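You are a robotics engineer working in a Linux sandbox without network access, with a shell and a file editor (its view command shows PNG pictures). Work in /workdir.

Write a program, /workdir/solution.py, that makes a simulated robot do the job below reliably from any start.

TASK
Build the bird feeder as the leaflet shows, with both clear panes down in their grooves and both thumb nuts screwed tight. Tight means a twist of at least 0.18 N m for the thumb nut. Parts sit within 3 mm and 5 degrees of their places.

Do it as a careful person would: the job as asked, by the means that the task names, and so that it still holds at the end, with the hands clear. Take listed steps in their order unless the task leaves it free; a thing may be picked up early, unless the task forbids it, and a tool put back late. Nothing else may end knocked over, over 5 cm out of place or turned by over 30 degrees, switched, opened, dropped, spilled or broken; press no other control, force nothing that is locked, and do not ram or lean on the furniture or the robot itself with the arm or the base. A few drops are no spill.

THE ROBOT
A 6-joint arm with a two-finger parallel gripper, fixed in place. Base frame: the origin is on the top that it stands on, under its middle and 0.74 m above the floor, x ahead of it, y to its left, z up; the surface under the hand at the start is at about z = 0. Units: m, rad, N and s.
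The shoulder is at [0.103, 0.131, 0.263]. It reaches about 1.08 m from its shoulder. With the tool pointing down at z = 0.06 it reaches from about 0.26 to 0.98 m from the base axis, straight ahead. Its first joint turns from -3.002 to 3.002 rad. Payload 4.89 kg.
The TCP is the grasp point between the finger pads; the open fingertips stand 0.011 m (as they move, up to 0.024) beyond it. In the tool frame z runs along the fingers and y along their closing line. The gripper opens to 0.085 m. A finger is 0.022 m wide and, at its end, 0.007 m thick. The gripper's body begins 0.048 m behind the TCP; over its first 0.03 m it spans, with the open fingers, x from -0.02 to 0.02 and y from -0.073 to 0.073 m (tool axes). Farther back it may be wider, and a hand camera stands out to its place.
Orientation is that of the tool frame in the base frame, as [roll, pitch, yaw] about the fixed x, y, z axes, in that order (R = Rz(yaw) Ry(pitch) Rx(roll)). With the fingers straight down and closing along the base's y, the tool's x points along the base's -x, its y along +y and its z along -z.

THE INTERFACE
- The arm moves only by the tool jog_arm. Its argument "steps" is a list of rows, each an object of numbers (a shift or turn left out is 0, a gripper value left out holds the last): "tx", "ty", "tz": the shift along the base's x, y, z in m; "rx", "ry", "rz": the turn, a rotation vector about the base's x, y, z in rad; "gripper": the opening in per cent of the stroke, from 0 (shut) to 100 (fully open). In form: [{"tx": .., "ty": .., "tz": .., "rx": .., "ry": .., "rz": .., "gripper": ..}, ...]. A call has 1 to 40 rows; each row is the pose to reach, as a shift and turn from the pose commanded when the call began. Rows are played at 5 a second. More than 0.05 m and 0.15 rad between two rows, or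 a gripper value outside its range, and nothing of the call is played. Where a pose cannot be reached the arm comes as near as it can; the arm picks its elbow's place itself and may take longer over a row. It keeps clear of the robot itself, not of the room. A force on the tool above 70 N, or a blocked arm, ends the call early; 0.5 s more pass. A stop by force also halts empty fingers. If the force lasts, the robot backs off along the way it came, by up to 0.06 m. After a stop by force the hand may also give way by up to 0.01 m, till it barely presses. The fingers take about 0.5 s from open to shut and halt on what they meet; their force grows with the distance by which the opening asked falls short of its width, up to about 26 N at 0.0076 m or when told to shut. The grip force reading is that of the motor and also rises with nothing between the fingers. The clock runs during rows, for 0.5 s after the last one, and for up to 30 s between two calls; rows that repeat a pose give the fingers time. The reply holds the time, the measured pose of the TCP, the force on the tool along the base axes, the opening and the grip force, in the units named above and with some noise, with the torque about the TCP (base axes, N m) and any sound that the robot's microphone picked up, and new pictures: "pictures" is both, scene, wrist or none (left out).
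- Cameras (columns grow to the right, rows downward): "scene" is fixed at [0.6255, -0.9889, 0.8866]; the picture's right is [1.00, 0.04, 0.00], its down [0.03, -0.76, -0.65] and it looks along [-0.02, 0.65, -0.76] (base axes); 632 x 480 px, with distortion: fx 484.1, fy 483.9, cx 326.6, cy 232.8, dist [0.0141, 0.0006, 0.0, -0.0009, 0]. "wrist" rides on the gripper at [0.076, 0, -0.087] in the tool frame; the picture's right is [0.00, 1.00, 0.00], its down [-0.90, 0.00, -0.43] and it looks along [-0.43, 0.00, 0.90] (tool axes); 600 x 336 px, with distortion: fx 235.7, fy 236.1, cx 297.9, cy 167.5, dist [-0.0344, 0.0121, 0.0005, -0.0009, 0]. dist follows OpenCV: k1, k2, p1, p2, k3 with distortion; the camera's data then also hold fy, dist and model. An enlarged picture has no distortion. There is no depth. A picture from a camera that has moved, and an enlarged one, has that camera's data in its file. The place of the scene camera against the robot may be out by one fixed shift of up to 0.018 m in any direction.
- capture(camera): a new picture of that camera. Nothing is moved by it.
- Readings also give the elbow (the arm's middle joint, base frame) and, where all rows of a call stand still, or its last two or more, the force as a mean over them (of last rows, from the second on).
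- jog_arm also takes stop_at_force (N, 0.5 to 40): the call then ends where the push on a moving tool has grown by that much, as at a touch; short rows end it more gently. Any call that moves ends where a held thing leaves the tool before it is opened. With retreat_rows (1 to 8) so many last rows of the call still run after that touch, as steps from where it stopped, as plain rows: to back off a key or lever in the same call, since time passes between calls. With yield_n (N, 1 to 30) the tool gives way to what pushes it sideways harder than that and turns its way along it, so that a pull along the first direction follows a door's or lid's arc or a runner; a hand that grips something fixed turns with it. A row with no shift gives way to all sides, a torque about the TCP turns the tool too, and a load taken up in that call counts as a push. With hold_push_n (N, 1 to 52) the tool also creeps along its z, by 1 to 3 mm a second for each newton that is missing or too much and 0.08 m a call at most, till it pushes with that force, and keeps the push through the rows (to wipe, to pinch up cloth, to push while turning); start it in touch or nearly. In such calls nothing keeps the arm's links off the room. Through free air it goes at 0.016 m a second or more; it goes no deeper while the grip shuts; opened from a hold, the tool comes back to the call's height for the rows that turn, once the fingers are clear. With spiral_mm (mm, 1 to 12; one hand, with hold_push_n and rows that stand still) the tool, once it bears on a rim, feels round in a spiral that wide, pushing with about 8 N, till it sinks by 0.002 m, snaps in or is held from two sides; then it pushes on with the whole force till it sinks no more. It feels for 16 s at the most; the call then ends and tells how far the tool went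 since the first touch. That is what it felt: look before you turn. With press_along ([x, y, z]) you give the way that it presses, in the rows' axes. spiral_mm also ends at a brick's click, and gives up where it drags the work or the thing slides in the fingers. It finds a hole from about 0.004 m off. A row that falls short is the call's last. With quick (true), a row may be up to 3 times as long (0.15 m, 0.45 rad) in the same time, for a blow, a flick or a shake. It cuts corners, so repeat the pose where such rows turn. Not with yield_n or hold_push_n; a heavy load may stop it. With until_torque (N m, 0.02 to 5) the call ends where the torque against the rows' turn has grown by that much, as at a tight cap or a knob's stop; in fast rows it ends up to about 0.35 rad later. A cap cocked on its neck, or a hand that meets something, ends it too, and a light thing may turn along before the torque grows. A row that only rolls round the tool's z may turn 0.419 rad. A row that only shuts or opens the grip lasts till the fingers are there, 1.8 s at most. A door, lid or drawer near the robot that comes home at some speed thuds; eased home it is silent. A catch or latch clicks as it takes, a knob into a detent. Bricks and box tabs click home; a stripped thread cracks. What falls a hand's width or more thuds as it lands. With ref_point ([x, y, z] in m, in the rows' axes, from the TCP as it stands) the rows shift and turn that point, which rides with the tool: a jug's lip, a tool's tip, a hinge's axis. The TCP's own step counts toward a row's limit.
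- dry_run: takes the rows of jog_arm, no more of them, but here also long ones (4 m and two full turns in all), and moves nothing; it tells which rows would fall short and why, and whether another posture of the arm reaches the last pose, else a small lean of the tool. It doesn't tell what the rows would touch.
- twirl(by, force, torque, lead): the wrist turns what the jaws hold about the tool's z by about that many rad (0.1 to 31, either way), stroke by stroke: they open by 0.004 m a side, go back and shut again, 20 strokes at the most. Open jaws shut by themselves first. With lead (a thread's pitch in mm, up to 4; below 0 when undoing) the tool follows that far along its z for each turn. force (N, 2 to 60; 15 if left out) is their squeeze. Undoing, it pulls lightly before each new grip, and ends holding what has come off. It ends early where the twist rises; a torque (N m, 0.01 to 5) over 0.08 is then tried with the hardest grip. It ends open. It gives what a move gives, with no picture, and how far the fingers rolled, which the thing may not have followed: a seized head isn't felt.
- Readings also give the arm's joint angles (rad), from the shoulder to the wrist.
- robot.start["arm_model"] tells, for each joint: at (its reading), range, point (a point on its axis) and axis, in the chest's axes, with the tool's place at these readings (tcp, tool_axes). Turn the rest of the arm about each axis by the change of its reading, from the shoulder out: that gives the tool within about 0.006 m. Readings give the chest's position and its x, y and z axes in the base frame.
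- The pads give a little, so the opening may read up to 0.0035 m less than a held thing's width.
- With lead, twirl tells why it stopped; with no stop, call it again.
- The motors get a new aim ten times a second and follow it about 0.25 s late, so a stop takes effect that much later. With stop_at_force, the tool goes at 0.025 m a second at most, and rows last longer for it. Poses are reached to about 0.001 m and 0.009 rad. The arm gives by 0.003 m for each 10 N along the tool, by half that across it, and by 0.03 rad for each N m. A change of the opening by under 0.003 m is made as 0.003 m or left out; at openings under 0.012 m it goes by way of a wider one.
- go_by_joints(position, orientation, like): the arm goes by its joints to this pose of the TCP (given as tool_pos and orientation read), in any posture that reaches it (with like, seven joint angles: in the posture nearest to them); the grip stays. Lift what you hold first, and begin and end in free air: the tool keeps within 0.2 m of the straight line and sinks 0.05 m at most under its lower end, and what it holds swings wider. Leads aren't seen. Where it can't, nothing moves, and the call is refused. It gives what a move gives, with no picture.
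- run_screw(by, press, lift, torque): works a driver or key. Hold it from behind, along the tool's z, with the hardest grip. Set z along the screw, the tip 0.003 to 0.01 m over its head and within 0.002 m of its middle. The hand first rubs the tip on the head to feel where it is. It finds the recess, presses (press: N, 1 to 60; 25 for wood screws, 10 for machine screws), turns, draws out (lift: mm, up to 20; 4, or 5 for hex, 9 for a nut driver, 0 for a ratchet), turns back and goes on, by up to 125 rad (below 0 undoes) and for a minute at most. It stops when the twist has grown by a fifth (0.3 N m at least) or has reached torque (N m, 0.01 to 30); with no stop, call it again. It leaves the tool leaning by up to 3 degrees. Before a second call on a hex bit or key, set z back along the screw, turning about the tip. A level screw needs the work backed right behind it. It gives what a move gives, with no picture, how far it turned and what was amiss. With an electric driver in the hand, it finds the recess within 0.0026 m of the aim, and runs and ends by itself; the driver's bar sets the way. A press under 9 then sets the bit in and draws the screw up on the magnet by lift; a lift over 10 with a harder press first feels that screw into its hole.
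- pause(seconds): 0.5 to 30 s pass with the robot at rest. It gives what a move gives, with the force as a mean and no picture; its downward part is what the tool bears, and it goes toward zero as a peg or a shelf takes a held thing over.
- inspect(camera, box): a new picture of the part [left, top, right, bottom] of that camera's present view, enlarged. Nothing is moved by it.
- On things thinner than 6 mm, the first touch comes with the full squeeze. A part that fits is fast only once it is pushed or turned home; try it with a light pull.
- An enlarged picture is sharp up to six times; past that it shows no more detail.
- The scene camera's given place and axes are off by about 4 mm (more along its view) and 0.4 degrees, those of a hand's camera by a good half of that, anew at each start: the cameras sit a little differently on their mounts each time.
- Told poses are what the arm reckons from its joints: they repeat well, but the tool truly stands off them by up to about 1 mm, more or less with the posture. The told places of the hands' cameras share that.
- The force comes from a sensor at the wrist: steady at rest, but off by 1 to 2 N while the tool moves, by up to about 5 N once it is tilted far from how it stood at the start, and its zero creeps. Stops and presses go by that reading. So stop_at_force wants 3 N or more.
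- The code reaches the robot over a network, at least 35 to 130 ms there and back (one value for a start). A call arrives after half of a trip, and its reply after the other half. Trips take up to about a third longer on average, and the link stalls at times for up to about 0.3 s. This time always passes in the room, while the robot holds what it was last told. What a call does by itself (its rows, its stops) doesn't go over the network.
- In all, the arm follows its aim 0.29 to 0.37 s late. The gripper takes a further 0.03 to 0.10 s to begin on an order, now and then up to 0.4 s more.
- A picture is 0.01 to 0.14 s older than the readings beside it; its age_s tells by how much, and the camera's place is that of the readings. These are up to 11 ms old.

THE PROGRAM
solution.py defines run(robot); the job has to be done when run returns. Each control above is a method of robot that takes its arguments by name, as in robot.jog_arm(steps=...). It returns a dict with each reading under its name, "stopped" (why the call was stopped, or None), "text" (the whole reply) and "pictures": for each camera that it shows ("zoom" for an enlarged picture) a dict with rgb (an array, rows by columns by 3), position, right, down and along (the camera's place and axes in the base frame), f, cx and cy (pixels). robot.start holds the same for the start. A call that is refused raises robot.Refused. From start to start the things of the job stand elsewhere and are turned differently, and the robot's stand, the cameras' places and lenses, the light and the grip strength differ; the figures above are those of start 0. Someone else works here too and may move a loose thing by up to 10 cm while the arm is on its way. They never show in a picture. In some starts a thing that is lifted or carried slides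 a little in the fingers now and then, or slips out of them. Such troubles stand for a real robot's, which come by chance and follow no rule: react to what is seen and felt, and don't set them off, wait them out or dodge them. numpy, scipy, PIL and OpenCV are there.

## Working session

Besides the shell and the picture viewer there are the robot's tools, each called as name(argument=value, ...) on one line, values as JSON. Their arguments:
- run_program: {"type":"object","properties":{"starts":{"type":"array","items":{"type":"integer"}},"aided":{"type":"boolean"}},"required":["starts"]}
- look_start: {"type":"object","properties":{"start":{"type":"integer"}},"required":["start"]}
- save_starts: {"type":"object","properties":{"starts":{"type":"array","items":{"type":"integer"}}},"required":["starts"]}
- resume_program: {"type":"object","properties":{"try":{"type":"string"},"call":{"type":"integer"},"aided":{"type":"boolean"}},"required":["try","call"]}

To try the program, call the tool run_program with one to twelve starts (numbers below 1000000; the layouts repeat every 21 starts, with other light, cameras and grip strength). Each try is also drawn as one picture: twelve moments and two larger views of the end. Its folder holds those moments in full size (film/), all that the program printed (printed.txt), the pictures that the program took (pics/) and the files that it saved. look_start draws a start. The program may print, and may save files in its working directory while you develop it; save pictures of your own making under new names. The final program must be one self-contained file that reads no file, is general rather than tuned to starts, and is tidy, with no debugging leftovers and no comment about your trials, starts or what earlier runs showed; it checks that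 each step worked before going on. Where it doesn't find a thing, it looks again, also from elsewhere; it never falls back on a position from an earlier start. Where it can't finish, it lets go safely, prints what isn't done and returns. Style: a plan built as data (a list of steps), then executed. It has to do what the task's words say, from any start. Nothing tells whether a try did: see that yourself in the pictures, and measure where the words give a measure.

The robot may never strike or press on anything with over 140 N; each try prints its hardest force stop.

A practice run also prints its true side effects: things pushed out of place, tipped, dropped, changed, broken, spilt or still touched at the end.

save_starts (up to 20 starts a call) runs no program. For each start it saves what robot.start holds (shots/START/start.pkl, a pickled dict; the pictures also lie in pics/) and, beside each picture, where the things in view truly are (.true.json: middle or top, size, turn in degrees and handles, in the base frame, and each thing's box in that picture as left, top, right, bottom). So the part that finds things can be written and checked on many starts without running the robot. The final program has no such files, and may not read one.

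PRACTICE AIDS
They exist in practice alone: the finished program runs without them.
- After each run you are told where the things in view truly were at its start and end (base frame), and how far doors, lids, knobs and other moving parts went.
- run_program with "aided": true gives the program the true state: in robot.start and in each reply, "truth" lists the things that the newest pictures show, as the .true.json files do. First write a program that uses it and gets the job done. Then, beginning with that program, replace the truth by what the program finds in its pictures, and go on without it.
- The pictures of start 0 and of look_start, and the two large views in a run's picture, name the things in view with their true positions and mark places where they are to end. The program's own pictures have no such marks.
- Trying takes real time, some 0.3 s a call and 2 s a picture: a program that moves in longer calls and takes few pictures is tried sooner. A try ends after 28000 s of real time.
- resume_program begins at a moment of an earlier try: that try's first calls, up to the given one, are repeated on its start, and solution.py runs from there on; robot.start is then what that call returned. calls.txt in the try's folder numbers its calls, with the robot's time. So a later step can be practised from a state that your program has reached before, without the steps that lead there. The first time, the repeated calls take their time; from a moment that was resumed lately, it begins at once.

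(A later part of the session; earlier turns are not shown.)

```bash
cd /workdir; cat src/40_body.py src/45_arm.py src/50_bench.py src/55_plan.py src/60_routes.py
```

```text
# ---------------------------------------------------------------- the robot's body

STROKE = 85 * MM
PIVOT = np.array([0.06, 0.0, 0.263])            # where the first two joint axes cross
UPPER_ARM, FOREARM, SIDESTEP, WRIST, HAND = 0.425, 0.392, 0.134, 0.1, 0.242
PEDESTAL = Kind("robot's stand", Shape().cylinder((0, 0), 128, 0, 20).box((-135, 152), (-222, 137), (68, 102))
                .cylinder((60, 0), 80, 102, 330))


def tip_of(gap):
    """How far the fingertips stand beyond the TCP at an opening."""
    return math.sqrt((57 * MM) ** 2 - (gap / 2 - 5.9 * MM) ** 2) - 32.4 * MM


def fingertips(gap):
    """Points on the ends of the fingers, a little back from the faces of the pads."""
    return np.array([(x * MM, k * (gap / 2 + y * MM), tip_of(gap)) for x in (-11, 0, 11) for y in (2, 7.5)
                     for k in (1, -1)])


@cache
def hand_shape(gap_mm):
    """The gripper with its camera in the tool frame. The first five solids are those that the camera sees."""
    half, tip = gap_mm / 2, tip_of(gap_mm * MM) / MM
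    s = Shape()
    for k in (1, -1):
        finger = [(half, tip - 38), (half + 12.5, tip - 38), (half + 12.5, tip - 19), (half + 7.5, tip), (half, tip)]
        links = [(12, -85), (66 + half / 6, -85), (66 + half / 6, -60), (half + 34, tip - 46), (half + 14, tip - 34),
                 (half + 2, tip - 38)]
        for corners, width in ((finger, 11), (links, 19.5)):
            s.prism([(k * y, z) for y, z in corners][::k], -width, width, ALONG_X)
    s.prism([(-38, -84), (38, -84), (38, -68), (19, -48), (-19, -48), (-38, -68)], -20, 20, ALONG_X)
    s.box((-54, -30), (-18, 18), (-120, -84)).cylinder((0, 0), 38, -200, -84)
    s.prism([(73, -116), (96, -105), (85, -83), (62, -94)], -14, 14, ALONG_Y)
    return s.prism([(37, -127), (68, -112), (68, -103), (37, -117)], -6, 6, ALONG_Y)


@cache
def link_shape(length_mm, radius_mm):
    return Shape().cylinder((0, 0), radius_mm, -radius_mm, length_mm + radius_mm)


class Posture:
    """How the arm stands with the tool at T. It is false where the arm can't stand so."""

    def __init__(self, T):
        self.T, self.wrist = T, T[:3, 3] - HAND * T[:3, 2]
        radius = max(math.hypot(*(self.wrist - PIVOT)[:2]), SIDESTEP)
        self.swing = math.atan2(*(self.wrist - PIVOT)[1::-1]) - math.asin(SIDESTEP / radius)
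        self.ahead, self.side = heading(self.swing), heading(self.swing + math.pi / 2)
        self.link = unit((T[:3, 2] @ self.ahead) * UP - T[2, 2] * self.ahead)
        self.knuckle = self.wrist - WRIST * self.link - SIDESTEP * self.side
        out = self.knuckle - PIVOT
        self.bend = math.acos(min(max((out @ out - UPPER_ARM ** 2 - FOREARM ** 2) / (2 * UPPER_ARM * FOREARM), -1), 1))
        self.rise = math.atan2(out[2], out @ self.ahead)
        self.rise += math.atan2(FOREARM * math.sin(self.bend), UPPER_ARM + FOREARM * math.cos(self.bend))
        self.roll = math.atan2(T[:3, 1] @ self.link, -T[:3, 0] @ self.link)
        steepest = np.interp(self.swing / DEG, (20, 35, 70, 95), (150, 105, 105, 96)) * DEG
        self.spare = min(radius - min(max(0.645 - self.wrist[2], 0.21), 0.295), 0.4 * (steepest - self.rise),
                         math.hypot(*(T[:3, 3] - PIVOT)[:2]) - 0.125)

    def __bool__(self):
        return bool(self.spare > 0 and 0.15 < self.bend < 2.8 and abs(self.roll) < 3.02 and abs(self.swing) < 2.9)

    def strain(self):
        """Grows toward the ends of the arm's range."""
        return (12 * max(0.5 - self.bend, 0) + 0.2 * abs(self.roll) + 4 * max(abs(self.roll) - 2.7, 0)
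                + 60 * max(0.02 - self.spare, 0))

    def links(self):
        """Ends and radius of each link."""
        elbow = PIVOT + UPPER_ARM * (self.ahead * math.cos(self.rise) + UP * math.sin(self.rise))
        aside, down = SIDESTEP * self.side, self.T[:3, 2]
        return ((PIVOT + aside, elbow + aside, 0.062), (elbow + aside, elbow, 0.065), (elbow, self.knuckle, 0.05),
                (self.knuckle, self.knuckle + aside, 0.05),
                (self.knuckle + aside - 0.02 * self.link, self.wrist, 0.048),
                (self.wrist - 0.02 * down, self.wrist + 0.06 * down, 0.048))

    def balls(self):
        """Centres and radii that cover the links."""
        balls = np.vstack([np.linspace([*a, size], [*b, size], int(math.dist(a, b) / 0.04) + 2)
                           for a, b, size in self.links()])
        return balls[:, :3], balls[:, 3]

    def solids(self):
        found = []
        for a, b, size in self.links():
            across = unit(np.cross(b - a, (0.6, 0.3, 0.1)))
            T = pose(a, np.column_stack([across, np.cross(unit(b - a), across), unit(b - a)]))
            found.append(link_shape(round(math.dist(a, b) / MM), size / MM + 8).solids_at(T))
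        return np.concatenate(found)


# ---------------------------------------------------------------- moving and looking

class Arm:
    """Drives the robot and keeps its latest readings."""

    def __init__(self, robot):
        self.robot = robot
        pictures = self.note(robot.start)["pictures"]
        self.mounts = {"wrist": Mount(inverse(self.T) @ told_place(pictures["wrist"])),
                       "scene": Mount(told_place(pictures["scene"]))}
        self.overview = self.view("scene", pictures["scene"])

    def call(self, control, **arguments):
        try:
            return getattr(self.robot, control)(**arguments)
        except self.robot.Refused as refusal:
            raise Trouble(f"{control} was refused: {refusal}") from refusal

    def note(self, reply, aim=None):
        """Takes in a reply. Rows count from the commanded pose, which is tracked through the readings."""
        self.T = pose(reply["tool_pos"], Rotation.from_euler("xyz", reply["orientation"]).as_matrix())
        self.gap, self.stopped, self.force = reply["finger_gap"], reply["stopped"], np.array(reply["contact_force"])
        distance, angle = (0, 0) if aim is None else apart(aim, self.T)
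        if not self.stopped and (distance > 6 * MM or angle > 3 * DEG):
            self.stopped = "it fell short of its aim"
        if aim is None or self.stopped:
            self.aim, self.moves = self.T, 1
        elif apart(aim, self.aim)[0] > 3 * MM and np.linalg.norm(self.force) < 4:
            self.moves += 1
            self.aim = between(aim, self.T, max(1 / self.moves, 0.12))
        else:
            self.aim = aim
        return reply

    def rows(self, poses, opening=None):
        names = ("tx", "ty", "tz", "rx", "ry", "rz")
        grip = {} if opening is None else {"gripper": float(np.clip(100 * opening / STROKE, 0, 100))}
        moves = ([*T[:3, 3] - self.aim[:3, 3], *rotvec(T[:3, :3] @ self.aim[:3, :3].T)] for T in poses)
        return [{**dict(zip(names, map(float, move))), **grip} for move in moves]

    def reaches(self, poses):
        """Whether the robot itself finds the poses in reach."""
        return not self.call("dry_run", steps=self.rows(thinned(poses, 40))).get("would fall short")

    def move(self, *poses, opening=None, step=0.045, **options):
        """Goes through the poses in straight pieces. Returns whether it got there unstopped."""
        path = [T for A, B in zip((self.aim,) + poses, poses) for T in straight(A, B, step)]
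        path.append(path[-1])
        while path:
            part, path = path[:38], path[38:]
            self.note(self.call("jog_arm", steps=self.rows(part, opening), **options), part[-1])
            if self.stopped:
                return False
            path = path and straight(self.aim, path[0]) + path[1:]
        return True

    def grip(self, opening):
        self.note(self.call("jog_arm", steps=self.rows([self.aim] * 2, opening)), self.aim)

    def press(self, push, poses, **options):
        """Keeps up a downward push while going through the poses."""
        self.note(self.call("jog_arm", steps=self.rows(poses), hold_push_n=push, press_along=[0.0, 0.0, -1.0], **options))

    def view(self, camera, picture):
        screens = hand_shape(round(self.gap / MM)).solids_at(self.T)
        if camera == "wrist":
            return View(picture, self.mounts[camera], self.T, screens[:5])
        return View(picture, self.mounts[camera], np.eye(4), np.concatenate([screens, Posture(self.T).solids()]))

    def look(self, camera="wrist"):
        return self.view(camera, self.call("capture", camera=camera)["pictures"][camera])

    def look_closer(self, points, wide=None):
        """An enlarged view of these points: in the present wide wrist view, or else by the scene camera."""
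        camera, wide = ("wrist", wide) if wide else ("scene", self.overview)
        pixels = np.clip(wide.project(points)[0], 0, wide.size)
        half = wide.size / 2 * np.clip((np.ptp(pixels, axis=0) / wide.size).max() * 1.15, 1 / 6, 0.9)
        middle = np.clip((pixels.min(0) + pixels.max(0)) / 2, half, wide.size - half)
        box = [int(v) for v in (*(middle - half), *(middle + half))]
        return self.view(camera, self.call("inspect", camera=camera, box=box)["pictures"]["zoom"])

    def look_twice(self, points):
        """A wide wrist view and an enlarged one of the points."""
        wide = self.look()
        return [wide, self.look_closer(points, wide)]


# ---------------------------------------------------------------- what stands where

@dataclass(eq=False)
class Thing:
    kind: Kind
    local: np.ndarray           # its pose on its carrier
    carrier: "Thing" = None     # the holder or the feeder floor that it moves with; None on the table

    @property
    def T(self):
        return self.carrier.T @ self.local if self.carrier else self.local

    @property
    def place(self):
        return apply(self.T, self.kind.shape.middle)

    @property
    def skin(self):
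        return apply(self.T, self.kind.shape.skin)

    @property
    def solids(self):
        return self.kind.shape.solids_at(self.T)

    def put(self, T, carrier=None):
        self.local, self.carrier = inverse(carrier.T) @ T if carrier else T, carrier


def turns_of(kind, T):
    """The kind's like turns; those of a round part at T start where its y is level."""
    return kind.likes if kind.turns else flat(yaw=math.atan2(T[2, 1], T[2, 0])) @ kind.likes


def filled(kind):
    """The shape of a kind together with what it holds."""
    shape = Shape((kind.holds[0][0] if kind.holds else kind).shape.colour).add(kind.shape, np.eye(4))
    for part, T in kind.holds:
        shape.add(part.shape, T)
    return shape


class Bench:
    """All that has been found on the table."""

    def __init__(self):
        self.pedestal = Thing(PEDESTAL, np.eye(4))
        self.things = [self.pedestal]
        self.lost = []          # parts that are not where they were last seen
        self.table = None       # outline in mm of a stretch that is known to be table

    def add(self, kind, T):
        thing = Thing(kind, T)
        self.things += [thing] + [Thing(part, local, thing) for part, local in kind.holds]
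        return thing

    def lose(self, part):
        part.put(part.T)
        self.things = self.but([part])
        self.lost += [part] * (part not in self.lost)

    def regain(self, part, T):
        """Puts a lost part back: in a holder's free place, squarely on the table, or just as it was seen."""
        kind, middle = part.kind, pose(apply(T, part.kind.shape.middle))
        nests = [holder for holder, U in self.vacancies(kind) if math.dist(apply(holder.T @ U, kind.shape.middle),
                                                                           middle[:3, 3]) < 8 * MM]
        for rest, like in product(kind.rests, turns_of(kind, T)):
            up = (T @ like)[:3, :3] @ rest[2, :3]
            U = middle @ pose(turn=rot(np.cross(up, UP))) @ inverse(middle) @ T @ like
            if up[2] > math.cos(5 * DEG) and abs(U[2, 3] - rest[2, 3]) < 2 * MM:
                T = at_height(U, rest[2, 3])
                break
        part.put(T, next(iter(nests), None))
        self.lost.remove(part)
        self.things.append(part)

    def all(self, kind):
        return [thing for thing in self.things if thing.kind is kind]

    def load(self, carrier):
        return [thing for thing in self.things if thing.carrier is carrier]

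    def but(self, without):
        return [thing for thing in self.things if thing not in without]

    def solids(self, without=()):
        return np.concatenate([thing.solids for thing in self.but(without)])

    def group(self, thing):
        """A thing on the table together with what it carries, and their joint shape."""
        things = [thing] + self.load(thing)
        shape = Shape((things[-1] if thing.kind.holds else thing).kind.shape.colour)
        for member in things:
            shape.add(member.kind.shape, inverse(thing.T) @ member.T)
        if shape.colour == "glass":
            shape.colour = thing.kind.shape.colour
        return things, shape

    def vacancies(self, kind):
        """The holders and their free places for that kind of part."""
        return [(holder, T) for holder in self.things for part, T in holder.kind.holds if part is kind
                and all(math.dist(apply(holder.T @ T, kind.shape.middle)[:2], other.place[:2]) > 15 * MM
                        for other in self.load(holder))]

    def chart_table(self):
        corners = [thing.kind.shape.footprint(thing.T) for thing in self.things[1:] if thing.kind is not LEAFLET]
        self.table = cv2.convexHull(np.vstack(corners))

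    def inland(self, point):
        """How far a point is within the stretch that is known to be table."""
        return cv2.pointPolygonTest(self.table, (float(point[0] / MM), float(point[1] / MM)), True) * MM

    def vacant(self, shape, T, without=()):
        """Whether the shape at T keeps off the places of the things that stand on the table."""
        own = shape.footprint(T)
        others = [t.kind.shape.footprint(t.T) for t in self.things[1:] if not t.carrier and t not in without]
        return all(cv2.intersectConvexConvex(own, other)[0] < 0.2 * min(map(cv2.contourArea, (own, other)))
                   for other in others)

    def room(self, points, radii=0.0, without=(), far=0.03):
        """How far balls around the points keep from everything on the table, up to `far`."""
        radii = np.broadcast_to(radii, len(points))
        low, high = points.min(0) - radii.max(), points.max(0) + radii.max()
        for thing in self.but(without):
            shape, T = thing.kind.shape, thing.T
            middle = apply(T, shape.middle)
            if math.dist(middle, np.clip(middle, low, high)) < shape.radius + far:
                local = (points - T[:3, 3]) @ T[:3, :3]
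                outside = np.maximum(shape.bounds[0] - local, local - shape.bounds[1]).max(1)
                near = outside - radii < far
                if near.any():
                    gaps = np.maximum(distances(local[near], shape.solids), outside[near])
                    far = min(far, np.min(gaps - radii[near]))
        return far

    def hand_room(self, T, gap, without=()):
        """The room around hand and arm; the fingertips may come closer to what lies under them."""
        stance = Posture(T)
        if not stance:
            return -1.0
        skin = hand_shape(round(gap / MM)).skin
        points = apply(T, skin) + np.outer(skin[:, 2] > 5 * MM, UP) * 5 * MM
        room = self.room(points, 0.0, without, min(points[:, 2].min(), 0.03))
        if room <= 0:
            return room
        centres, radii = stance.balls()
        return self.room(centres, radii, (self.pedestal, *without), min(room, np.min(centres[:, 2] - radii)))


# ---------------------------------------------------------------- the leaflet's steps

@dataclass(eq=False)
class Step:
    """A part and its place on the feeder floor, in mm and degrees."""
    kind: Kind
    place: tuple            # x, y, z and turn
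    entry: float            # height of the part where it first meets what guides it
    rolls: tuple = (0,)     # how it may be rolled about its length while it is set down
    thread: float = 0.0     # how much of the way down it is screwed

    @cached_property
    def seat(self):
        return flat(*np.multiply(self.place[:3], MM), self.place[3] * DEG) @ self.kind.rests[0]

    @property
    def settings(self):
        """The poses in which the part may be let go of."""
        half = self.kind.shape.bounds[1][1]
        return [shifted(self.seat @ pose(turn=rot((roll * DEG, 0, 0))),
                        UP * (self.thread * MM + half * abs(math.sin(roll * DEG)))) for roll in self.rolls]

    @property
    def travel(self):
        return (self.entry - self.place[2] - self.thread) * MM

    def holds(self, part, floor, above=0.0):
        """Whether the part is at this place, or so far above it at the most."""
        seat = part.kind.nearest(floor.T @ self.seat, part.T)
        off = part.skin - apply(seat, part.kind.shape.skin)
        return np.linalg.norm(off - UP * np.clip(off[:, 2].mean(), 0, above), axis=1).max() < 3.8 * MM


def pair(kind, x, y, z, turn, entry, **more):
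    return [Step(kind, (x, y, z, turn), entry, **more), Step(kind, (-x, -y, z, turn + 180), entry, **more)]


PLAN = [Step(WEDGE, (0, 0, 18, 0), 24, rolls=(7, -7)),      # upright, the hand's camera would meet a rod
        *pair(PERCH, 0, 85, 30, 0, 42),
        *pair(DISH, 128, -45, 6.2, 0, 18),
        *pair(PEG, 128, 45, 5, 0, 18),
        *pair(ROLL, 128, 45, 18, 0, 85),
        *pair(GABLE, 70, 0, 18, 90, 169),
        *pair(PANE, 0, 36, 30, 0, 115),
        Step(ROOF, (0, 0, 89.7, 0), 131),
        *pair(WASHER, 70, 0, 148, 0, 169),
        *pair(NUT, 70, 0, 156.8, 0, 169, thread=7.5)]
PITCH = 1.25                # of the rods, in mm
TWIST = 0.25                # N m, to be safely over the 0.18 that is asked for


# ---------------------------------------------------------------- ways for the hand

def within_reach(T):
    """T, drawn in or pushed out just so far that the arm can stand there."""
    out = unit((T[:3, 3] - PIVOT) * [1, 1, 0])
    out *= 1 if Posture(T).spare <= 0 else -1
    return next((U for U in (shifted(T, out * far) for far in np.arange(0, 0.25, 0.005)) if Posture(U)), T)


def sweep(A, B, step, bulge, timing):
    """Poses round the robot from A to B, with the last joint turning the way that is open to it.

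    The way bows aside by `bulge`; the hand turns between the two shares of it that `timing` gives.
    """
    ends, leans = [], []
    for T in (A, B):
        stance, out = Posture(T), T[:3, 3] - PIVOT
        about = stance.swing - stance.roll
        facing = about + wrap(math.atan2(-T[0, 1], T[1, 1]) - about)
        ends.append(np.array([math.atan2(out[1], out[0]), math.hypot(*out[:2]), facing]))
        leans.append(pose(turn=rot(-UP * facing) @ T[:3, :3]))
    change, aside = ends[1] - ends[0], unit(np.cross(UP, B[:3, 3] - A[:3, 3]))
    length = math.hypot(change[0] * max(ends[0][1], ends[1][1]), change[1], math.pi * bulge)
    turning = max(abs(change[2]), apart(*leans)[1]) / (timing[1] - timing[0])
    for share in np.linspace(0, 1, int(max(length / step, turning / 0.12)) + 2):
        (angle, radius, _), turned = ends[0] + change * share, np.interp(share, timing, (0, 1))
        place = PIVOT * [1, 1, 0] + heading(angle) * radius + aside * bulge * math.sin(math.pi * share)
        yield flat(*place, ends[0][2] + change[2] * turned) @ between(*leans, turned)


def routes(bench, A, B, gap, part=None, inhand=None, lowest=0.0):
    """Clear ways from A to B. A part is carried as low as may be, and over the table."""
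    without, step = ((part,), 15 * MM) if part else ((), 35 * MM)
    relief = Relief(bench.but(without), 16 * MM if part else 28 * MM)
    load = apply(inhand, part.kind.shape.skin) if part else np.zeros((0, 3))
    body = np.vstack([hand_shape(round(gap / MM)).skin, load])

    def profile(bulge, timing, lowest):
        poses = list(sweep(A, B, step, bulge, timing))
        for _ in range(3):
            need = np.array([max(T[2, 3] + relief.sunk(apply(T, body)) + 20 * MM, lowest) for T in poses])
            need[[0, -1]] = np.maximum(need[[0, -1]], (A[2, 3], B[2, 3]))
            along = np.cumsum([math.dist(T[:2, 3], U[:2, 3]) for T, U in zip(poses[:1] + poses, poses)])
            heights = np.max(need - 1.5 * abs(along - along[:, None]), 1)
            poses = [within_reach(at_height(T, height)) for T, height in zip(poses, heights)]
        return [A, *poses, B]

    def cost(path):
        risks = [apply(T, load)[:, 2].min() + 0.04 + 2 * max(0.04 - bench.inland(apply(T, load).mean(0)), 0)
                 for T in path]
        return sum((a + b) * (apart(T, U)[0] + 0.03 * apart(T, U)[1])
                   for a, b, T, U in zip(risks, risks[1:], path, path[1:]))

    def clear(path):
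        poses = [T for U, V in zip(path, path[1:]) for T in straight(U, V, 0.03)]
        rolls = [Posture(T).roll for T in [A] + poses]
        tight = min(bench.hand_room(T, gap, without) for T in (A, B))
        return abs(np.diff(rolls)).max() < 1 and all(bench.hand_room(T, gap, without) > min(1 * MM, tight - 1 * MM)
                                                     and Posture(T) for T in poses)

    if part:
        styles = [(bulge, timing) for bulge in (0, 0.06, -0.06, 0.12, -0.12) for timing in ((0, 1), (0.35, 0.9))]
        yield from filter(clear, sorted((profile(*style, lowest) for style in styles), key=cost)[:5])
    for height, bulge in ((0, 0), (0, 0.08), (0, -0.08), (0.26, 0), (0.33, 0)):
        yield from filter(clear, [profile(bulge, (0, 1), max(lowest, height))])
```

```bash
cd /workdir; cat src/65_grips.py src/70_survey.py
```

```text
# ---------------------------------------------------------------- grips

HOVER = 14 * MM


@dataclass(eq=False)
class Grip:
    tool: np.ndarray        # the tool in the part's frame
    pinch: Pinch
    cost: float = 0.0

    @property
    def width(self):
        return self.pinch.width * MM

    @property
    def graze(self):
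        """The least room for the fingertips; under a thin part they may touch."""
        return min(0.8, self.pinch.depth - 2.1) * MM


@cache
def grips(kind):
    """The hand at every angle about each of the kind's pinches, with the middle or a corner of the pads on it."""
    found = []
    for rank, pinch in enumerate(kind.pinches):
        shallow = min(pinch.depth, 3)
        bites = [(0, pinch.depth, 0), (0, (pinch.depth + shallow) / 2, 0.8)][:1 + (pinch.depth > 5)]
        bites += [(k * (11 - shallow * 5 / 3), shallow, 1.6) for k in (1, -1)]
        for axis in np.outer((1, -1) if kind.turns else (1,), unit(pinch.axis)):
            down = unit(np.cross(axis, (1, 0, 0)))
            for angle in np.arange(48) * 7.5 * DEG:
                H = pose(np.multiply(pinch.point, MM), rot(axis * angle) @ np.column_stack([np.cross(axis, down), axis, down]))
                found += [Grip(H @ pose((-x * MM, 0, depth * MM - tip_of(pinch.width * MM))), pinch,
                               cost + (rank > 0) * 1.5 + rank * 0.2) for x, depth, cost in bites]
    return found


@dataclass
class Berth:
    """Where a part is to be set down."""
    carrier: Thing          # None for the table
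    seats: list             # poses on the carrier, any of which will do
    travel: float = 0.0     # how far it sinks into what guides it

    @property
    def T(self):
        return self.carrier.T if self.carrier else np.eye(4)


@dataclass
class Stance:
    """The hand at a part."""
    cost: float
    index: int              # which of the part's like poses the grip is laid out in
    opening: float
    way: np.ndarray         # the direction from which the hand comes


@dataclass
class Transfer:
    """How a part is taken and set down."""
    grip: Grip
    turn: np.ndarray        # turns the part's frame into the one that the grip is laid out in
    pick: Stance
    berth: Berth
    seat: np.ndarray
    put: Stance

    @property
    def cost(self):
        return self.grip.cost + self.pick.cost + self.put.cost

    def take(self, part):
        return part.T @ self.turn @ self.grip.tool

    @property
    def hover(self):
        return shifted(self.berth.T @ self.seat @ self.grip.tool, UP * (self.berth.travel + HOVER))


def efforts(grip, frames, kind):
    """How awkwardly the hand would lean with the part at each of the frames; endless where it can't."""
    up = frames[:, 2] @ grip.tool
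    tilt, cant = np.arccos(np.clip(-up[:, 2], -1, 1)), np.arcsin(np.minimum(abs(up[:, 1]), 1))
    lowest = np.min(up[:, :3] @ fingertips(grip.width).T, 1) + up[:, 3]
    fine = (tilt < 72 * DEG) & (cant < (65 if kind.turns else 25) * DEG) & (lowest > grip.graze)
    return np.where(fine, tilt / (20 * DEG) + cant / (8 * DEG), np.inf)


def stance(bench, kind, grip, frames, without=(), slanting=False):
    """The best way for the hand to stand at a part that is at one of the frames, or None."""
    tools, effort, best = frames @ grip.tool, efforts(grip, frames, kind), None
    postures = {i: Posture(tools[i]) for i in np.flatnonzero(effort < np.inf)}
    for least, i in sorted((effort[i] + posture.strain(), i) for i, posture in postures.items() if posture)[:30]:
        if best and least > best.cost - 0.3:
            break
        T = tools[i]
        if bench.room(apply(T, fingertips(grip.width)), 0.0, without) < grip.graze:
            continue
        for narrow, play in enumerate((16 * MM, 9 * MM)):
            gap = min(grip.width + play, STROKE)
            near = bench.hand_room(T, gap, without)
            for slant, way in enumerate([UP] + [-T[:3, 2]] * slanting):
                room = near
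                for back in (0.015, 0.035, 0.06):
                    room = room > 2 * MM and min(room, bench.hand_room(shifted(T, way * back), gap, without))
                cost = least + 0.8 * max(6 - room / MM, 0) + narrow + slant
                if room > 2 * MM and (not best or cost < best.cost):
                    best = Stance(cost, i, gap, way)
                if room > 6 * MM:
                    break
            if room > 6 * MM:
                break
    return best


def transfers(bench, part, berth):
    """Ways to bring a part to the berth, the easiest first."""
    kind, ready = part.kind, []
    turns = turns_of(kind, part.T)
    seats = np.concatenate([seat @ turns_of(kind, seat) for seat in berth.seats])
    here, there = part.T @ turns, berth.T @ seats
    bounds = [(grip.cost + efforts(grip, here, kind).min(), grip) for grip in grips(kind)]
    bounds = [(bound + efforts(grip, there, kind).min(), grip) for bound, grip in bounds if bound < np.inf]
    for bound, grip in sorted((pair for pair in bounds if pair[0] < np.inf), key=lambda pair: pair[0]):
        ready.sort(key=lambda transfer: transfer.cost)
        while ready and ready[0].cost < bound + 1:
            yield ready.pop(0)
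        pick = stance(bench, kind, grip, here, slanting=not part.carrier)
        put = pick and stance(bench, kind, grip, there, (part,))
        if put:
            ready.append(Transfer(grip, turns[pick.index], pick, berth, seats[put.index], put))
    yield from sorted(ready, key=lambda transfer: transfer.cost)


def clearings(bench, part, most=3):
    """Free places on the table that are handy for the arm."""
    relief = Relief(bench.but([part]))
    free = np.zeros(relief.heights.shape, np.uint8)
    cv2.fillConvexPoly(free, np.column_stack(relief.cells(bench.table[:, 0] * MM)[::-1]).astype(np.int32), 1)
    room = ndimage.distance_transform_edt(free * (relief.heights == 0)) * relief.CELL
    places = square(relief.HALF * relief.CELL - 1e-9, relief.CELL)
    worth = np.minimum(room, 0.1) - 0.15 * abs(np.linalg.norm((places - PIVOT)[..., :2], axis=-1) - 0.55)
    worth -= 0.04 * np.linalg.norm(places - part.place, axis=-1) + (room < 0.8 * part.kind.shape.radius + 12 * MM)
    for _ in range(most):
        best = np.unravel_index(worth.argmax(), worth.shape)
        if worth[best] > -0.5:
            yield places[best]
        worth -= np.linalg.norm(places - places[best], axis=-1) < 0.08


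def stages(bench, part):
    """Berths where a part can be set down to be taken anew, those nearest to its usual lie first."""
    kind, places = part.kind, list(clearings(bench, part))
    for rank, rest in enumerate(kind.rests):
        if rank < kind.propped:
            for holder, T in bench.vacancies(kind):
                yield Berth(holder, [T @ rest], 20 * MM)
            continue
        for place in places:
            yaws = np.arange(12 if kind.turns or abs(rest[2, 2]) < 0.9 else 1) * 30 * DEG
            seats = [flat(*place, yaw) @ rest for yaw in yaws]
            seats = [T for T in seats if bench.room(apply(T, kind.shape.skin), 0.0, (part,)) > 8 * MM]
            seats = [T for T in seats if math.dist(place[:2], part.place[:2]) > 0.04
                     or apart(kind.nearest(T, part.T), part.T)[1] > 50 * DEG]
            if seats:
                yield Berth(None, seats)


# ---------------------------------------------------------------- getting to know the table

KIT = ((ROOF, 1), (STAND, 1), (PEG_BLOCK, 1), (PERCH_RACK, 1), (DISH, 2), (ROLL, 2), (WEDGE, 1), (NUT, 2), (WASHER, 2))
# Where the hand looks from, in the feeder floor's frame: x, y, the way it faces, and whether the floor is enlarged.
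LOOKOUTS = ((0, -0.09, 90, True), (-0.2, -0.2, 90, False), (0.22, -0.2, 90, False), (-0.07, 0, 0, True),
            (0.2, 0.03, -90, False), (0, 0.06, -90, True), (-0.24, 0, -90, False))
MORE_LOOKOUTS = ((0.3, -0.15, 0), (0.3, 0.1, -30), (0, -0.22, -45), (-0.25, -0.15, -135), (-0.25, 0.12, 135))
HIGH, ALOFT = 0.3, 0.21
FIXED = np.zeros(6)
LYING_FLAT = leeway(10, 10, 0.1, 0.02, 0.02, 3)
AS_SEEN = leeway(3, 3, 0.5, 0.1, 0.1, 2)
IN_HOLDER = leeway(4, 1, 0.3, 1.5, 0.8, 1)


class Scout:
    """Gets the hand about, and keeps the bench true to what the cameras show."""

    def __init__(self, robot):
        self.arm, self.bench = Arm(robot), Bench()
        self.hold = 0.0         # the opening at which the fingers shut on what they hold

    @property
    def floor(self):
        return self.bench.all(FLOOR)[0]

    @property
    def held(self):
        return next(iter(self.bench.load(self.arm)), None)

    def mind_grip(self):
        """Notices when the part has left the fingers, and takes it off the bench until it is found again."""
        part, arm = self.held, self.arm
        if part and (abs(arm.gap - self.hold) > min(4.5 * MM, self.hold / 2) or "left the tool" in (arm.stopped or "")):
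            self.bench.lose(part)
            arm.grip(max(arm.gap, self.hold) + 9 * MM)
            raise Trouble(f"the {part.kind.name} left the fingers")

    def touch(self, *poses, **how):
        """Moves, and returns whether the hand got there unstopped."""
        arrived = self.arm.move(*poses, **how)
        self.mind_grip()
        return arrived

    def go(self, *poses, **how):
        if not self.touch(*poses, **how):
            raise Trouble(f"the arm stopped: {self.arm.stopped}")

    def route(self, goal, opening=0.0, lowest=ALOFT):
        part, gap = self.held, max(self.arm.gap, opening)
        found = routes(self.bench, self.arm.aim, goal, gap, *((part, part.local) if part else (None, None, lowest)))
        return next(filter(self.arm.reaches, found), None)

    def travel(self, goal, opening=None, path=None):
        path = path or self.route(goal, opening or 0.0)
        if not path:
            raise Trouble("no clear way for the arm")
        self.go(*path[1:], opening=opening, step=17 * MM if self.held else 45 * MM)

    def stand(self, poses, lowest=ALOFT):
        """Brings the open hand to the first of the poses that it can get to."""
        for T in map(within_reach, poses):
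            path = self.bench.hand_room(T, STROKE) > 20 * MM and self.route(T, STROKE, lowest)
            if path:
                self.travel(T, STROKE, path)
                return True
        return False

    def look_from(self, position, facing):
        """A wrist view from about that place, or None if the hand can't get there."""
        if self.stand((hand(position, facing + turn * DEG) for turn in (0, 20, -20, 45, -45)), HIGH):
            return self.arm.look()
        return None

    def look_at(self, place, radius, lean=0.0, sides=(0, 120, -120)):
        """Wide and enlarged views of what is round a place, from several sides."""
        views, camera = [], self.arm.mounts["wrist"].told
        for side in sides:
            facings = math.atan2(*(place - PIVOT)[1::-1]) + (side + np.array([0, 25, -25, 45, -45])) * DEG
            poses = [shifted(H, place - apply(H @ camera, (0, 0, distance)))
                     for distance in (0.33, 0.42) for H in (hand((0, 0, 0), facing, lean) for facing in facings)]
            if self.stand(sorted(poses, key=lambda T: not Posture(T))):
                views += self.arm.look_twice(place + np.array([heading(k * math.pi / 4) for k in range(8)]) * radius)
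        return views

    # The first look round

    def find_floor(self):
        """The feeder floor's rough pose, its x pointing away from the robot."""
        here = Posture(self.arm.T).swing
        for swing in (None, 0.7, -0.5, 0, 1.4, -1.2):
            if swing is not None:
                self.look_from(PIVOT * [1, 1, 0] + heading(here + swing) * 0.5 + UP * HIGH, here + swing + 0.3)
            for camera in ("scene", "wrist"):
                view = self.arm.look(camera)
                fits = search(FLOOR.shape, 2, [view], PEDESTAL.shape.solids, view.on_level(view.size / 2, 0)[0], 0.6)
                if fits and fits[0].match > 0.55 and fits[0].colour > 0.8:
                    T = fits[0].T
                    return T if T[:3, 0] @ (T[:3, 3] - PIVOT) > 0 else T @ flat(yaw=math.pi)
        raise Trouble("the feeder floor is nowhere to be seen")

    def look_round(self, F):
        """Looks over the table and fits the wrist camera's seat on the feeder floor. None if that didn't fit."""
        views, close, mount = [], [], self.arm.mounts["wrist"]
        for x, y, facing, enlarge in LOOKOUTS:
            view = self.look_from(apply(F, (x, y, HIGH)), yaw_of(F) + facing * DEG)
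            if view and enlarge:
                if not close:
                    fits = search(FLOOR.shape, 2, [view], NO_SOLIDS, F[:3, 3], 0.15)
                    F = FLOOR.nearest(fits[0].T, F) if fits else F
                close.append(self.arm.look_closer(apply(F, FLOOR.shape.skin), view))
            views += [view] if view else []
        for reach in (8 * MM, 2 * MM):
            F = levelled(fit(FLOOR.shape, F, views + close, LYING_FLAT, reach, mount=mount,
                             play=leeway(3, 3, 3, 0.3, 0.3, 0.3)).T)
        if len(close) < 2 or min(fit(FLOOR.shape, F, [view], AS_SEEN / 10, 1 * MM).match for view in close) < 0.65:
            mount.twist = np.zeros(6)
            return None
        self.bench.add(FLOOR, F)
        return views

    def find_leaflet(self, views):
        F, best = self.floor.T, None
        for side, x in ((side, x) for side in (0, math.pi) for x in (0, 0.16, -0.16)):
            found = match_near(LEAFLET.shape, yaw_of(F) + side + np.arange(-30, 31, 5) * DEG, views,
                               self.bench.solids(), apply(F @ flat(yaw=side), (x, 0.19, 0)), 0.11)
            if self.bench.vacant(LEAFLET.shape, found.T) and (not best or found.match > best.match):
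                best = found
            if best and best.match > 0.52:
                break
        if best and best.match > 0.45:
            self.bench.add(LEAFLET, best.T)

    def take_stock(self, views):
        """Adds what the views show of the kit, and returns whether that is all of it."""
        if not self.bench.all(LEAFLET):
            self.find_leaflet(views)
        for kind, count in KIT:
            if len(self.bench.all(kind)) < count:
                shape = filled(kind)
                for found in search(shape, kind.turns, views, self.bench.solids(), self.floor.place, 0.68, 3 + 3 * count):
                    if sure(found) and len(self.bench.all(kind)) < count and self.bench.vacant(shape, found.T):
                        self.bench.add(kind, found.T)
        return all(len(self.bench.all(kind)) == count for kind, count in ((LEAFLET, 1), *KIT))

    def look_farther(self):
        F = self.floor.T
        views = [self.look_from(apply(F, (x, y, HIGH)), yaw_of(F) + facing * DEG) for x, y, facing in MORE_LOOKOUTS]
        return [view for view in views if view]

    def settle_scene_camera(self, views):
        """Fits the scene camera's seat on all that the wrist camera has found."""
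        mount, F, whole = self.arm.mounts["scene"], self.floor.T, Shape()
        for thing in self.bench.things[1:]:
            whole.add(thing.kind.shape, thing.T)
        seen = match_near(FLOOR.shape, [yaw_of(F)], views, self.bench.solids([self.floor]), F[:3, 3], 45 * MM)
        mount.twist[:3] = (F - seen.T)[:3, 3] @ mount.told[:3, :3]
        for reach in (12 * MM, 5 * MM):
            fit(whole, np.eye(4), views, FIXED, reach, PEDESTAL.shape.solids, mount=mount,
                play=leeway(10, 10, 10, 0.5, 0.5, 0.5))

    def survey(self):
        self.go(within_reach(at_height(self.arm.aim, max(HIGH, self.arm.aim[2, 3]))))
        views = next(filter(None, (self.look_round(self.find_floor()) for _ in range(3))), None)
        if not views:
            raise Trouble("the views of the feeder floor don't agree")
        if not self.take_stock(views):
            self.take_stock(views + self.look_farther())
        self.bench.chart_table()
        self.settle_scene_camera([self.arm.overview, self.arm.look("scene"), self.arm.look_closer(self.floor.skin)])

    # Keeping track

    def refit(self, thing, views):
        """Fits the feeder floor or a holder anew, and returns its pose as it shows from here."""
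        shape, others = thing.kind.shape, self.bench.solids([thing])
        found = fit(shape, thing.T, views, AS_SEEN, 4 * MM, others)
        if found.count > 60 and found.match < 0.6:
            things, whole = self.bench.group(thing)
            near = match_near(whole, yaw_of(thing.T) + np.arange(-10, 11, 2) * DEG, views[:1],
                              self.bench.solids(things), thing.T[:3, 3], 28 * MM)
            before = thing.T
            thing.put(near.T)
            again = fit(shape, near.T, views, AS_SEEN, 3 * MM, self.bench.solids([thing]))
            found = again if again.match > found.match + 0.15 and again.count > 60 else found
            thing.put(before)
        thing.put(levelled(found.T))
        return found.T

    def overlook(self, points, thing, T):
        """A list of the scene camera's enlarged view of the points, trued on a thing that shows at T."""
        view = self.arm.look_closer(points)
        view.mount = copy.copy(view.mount)
        things, shape = self.bench.group(thing)
        found = fit(shape, T, [view], FIXED, 3 * MM, self.bench.solids(things), mount=view.mount,
                    play=leeway(0, 0, 0, 0.1, 0.1, 0.02))
        return [view] if found.match > 0.4 else []

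    def strayed(self, views):
        """A thing that could be in the way and that the views no longer show in its place, or None."""
        for thing in self.bench.things[1:]:
            if not thing.carrier and thing.kind is not LEAFLET and thing.skin[:, 2].max() > 20 * MM:
                things, shape = self.bench.group(thing)
                others, paint = self.bench.solids(things), apply(thing.T, shape.paint[shape.colour])
                clear = [view for view in views if view.sees(paint, others).mean() > 0.7]
                if clear and likeness(shape, thing.T, clear, others, slack=3 * MM).sum() < 0.5:
                    return thing
        return None

    def sight(self, part):
        """Refits a part and its holder from here. Returns what turned out to be gone from its place, or None."""
        views, holder, T = self.arm.look_twice(part.skin), part.carrier, part.T
        shape, others = part.kind.shape, self.bench.solids([part])
        if holder:
            things, whole = self.bench.group(holder)
            found = match_near(whole, [yaw_of(holder.T)], views[:1], self.bench.solids(things), holder.T[:3, 3], 12 * MM)
            if not sure(found):
                return holder
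            holder.put(found.T)
            foot = flat(*part.place[:2], part.skin[:, 2].min(), yaw_of(holder.T))
            found = fit(shape, part.T, views, IN_HOLDER, 4 * MM, self.bench.solids([part]), foot)
        else:
            offsets = square(12 * MM, 2 * MM).reshape(-1, 3)
            shift = offsets[likeness(shape, T, views, others, offsets).sum(0).argmax()]
            found = fit(shape, shifted(T, shift), views, AS_SEEN, 4 * MM, others, pose(part.place + shift))
            found.colour = likeness(shape, found.T, views, others)[1, 0]
        if not (found.match > 0.35 if holder else sure(found)):
            return part
        part.put(found.T, holder)
        return self.strayed([views[0], self.arm.look("scene")])

    def find_holder(self, thing):
        """Searches for a holder, or the feeder floor, that is no longer where it was."""
        things, shape = self.bench.group(thing)
        place, views = thing.T[:3, 3], []
        for side, radius in ((0, 0.14), (100, 0.14), (-100, 0.3), (180, 0.7)):
            views += self.look_at(place + UP * 0.06, 0.2, sides=(side,))
            for found in search(shape, thing.kind.turns, views[::2], self.bench.solids(things), place, radius):
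                if sure(found) and self.bench.vacant(shape, found.T, things):
                    thing.put(thing.kind.nearest(found.T, thing.T))
                    return
        raise Trouble(f"the {thing.kind.name} is nowhere to be seen")

    def nests(self, kind):
        """For each place that would guide such a part, the poses in which it might stick there."""
        places = [(holder.T @ T, 20 * MM) for holder, T in self.bench.vacancies(kind)]
        places += [(self.floor.T @ step.seat, step.travel + step.thread * MM) for step in PLAN if step.kind is kind
                   and not any(step.holds(other, self.floor) for other in self.bench.all(kind))]
        yaws = np.arange(0, 360, 4) * DEG if kind is GABLE else [0.0]
        return [np.array([shifted(T @ flat(yaw=yaw), UP * rise) for yaw in yaws for rise in np.arange(0, travel, 2 * MM)])
                for T, travel in places]

    def make_out(self, kind, views, centre, radius):
        """The best fit of a part that lies anyhow around the centre."""
        tumble, others, fits = Tumble(kind, views, self.bench.things), self.bench.solids(), []
        nested = [poses[tumble.scores(poses, 2 * MM).argmax()] for poses in self.nests(kind)]
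        for T in nested + tumble.candidates(centre, radius):
            found = fit(kind.shape, T, views, ANYHOW, 4 * MM, others, pose(apply(T, kind.shape.middle)))
            found.colour = likeness(kind.shape, found.T, views, others)[1, 0]
            fits += [found] * (found.count > 40)
        return max(fits, key=lambda found: found.score, default=Fit(np.eye(4), 0.0, 0))

    def find_part(self, part):
        """Searches for a part that has fallen or has been moved, first near where it was, then all over."""
        self.bench.lose(part)
        kind, centre, views = part.kind, part.place * [1, 1, 0] + UP * 0.02, []
        for radius, lean, sides in ((0.14, 0, (0, 120, -120)), (0.3, 30, (180, 60, -60)), (0.7, 0, ())):
            views += self.look_at(centre, min(radius, 0.2), lean * DEG, sides) if sides else self.look_farther()
            found = self.make_out(kind, views + [self.arm.look("scene")], centre, radius)
            place = apply(found.T, kind.shape.middle)
            if found.match > 0.3 and (math.dist(place, centre) > 0.09 or not sure(found)):
                close = self.look_at(place, kind.shape.radius + 0.03, lean * DEG, (30, 150, -90))
                found = self.make_out(kind, close, place, 0.04) if close else found
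            if sure(found):
                self.bench.regain(part, found.T)
                return
        raise Trouble(f"the {kind.name} is nowhere to be seen")

    def find_again(self, thing):
        (self.find_part if thing.kind.pinches else self.find_holder)(thing)
```

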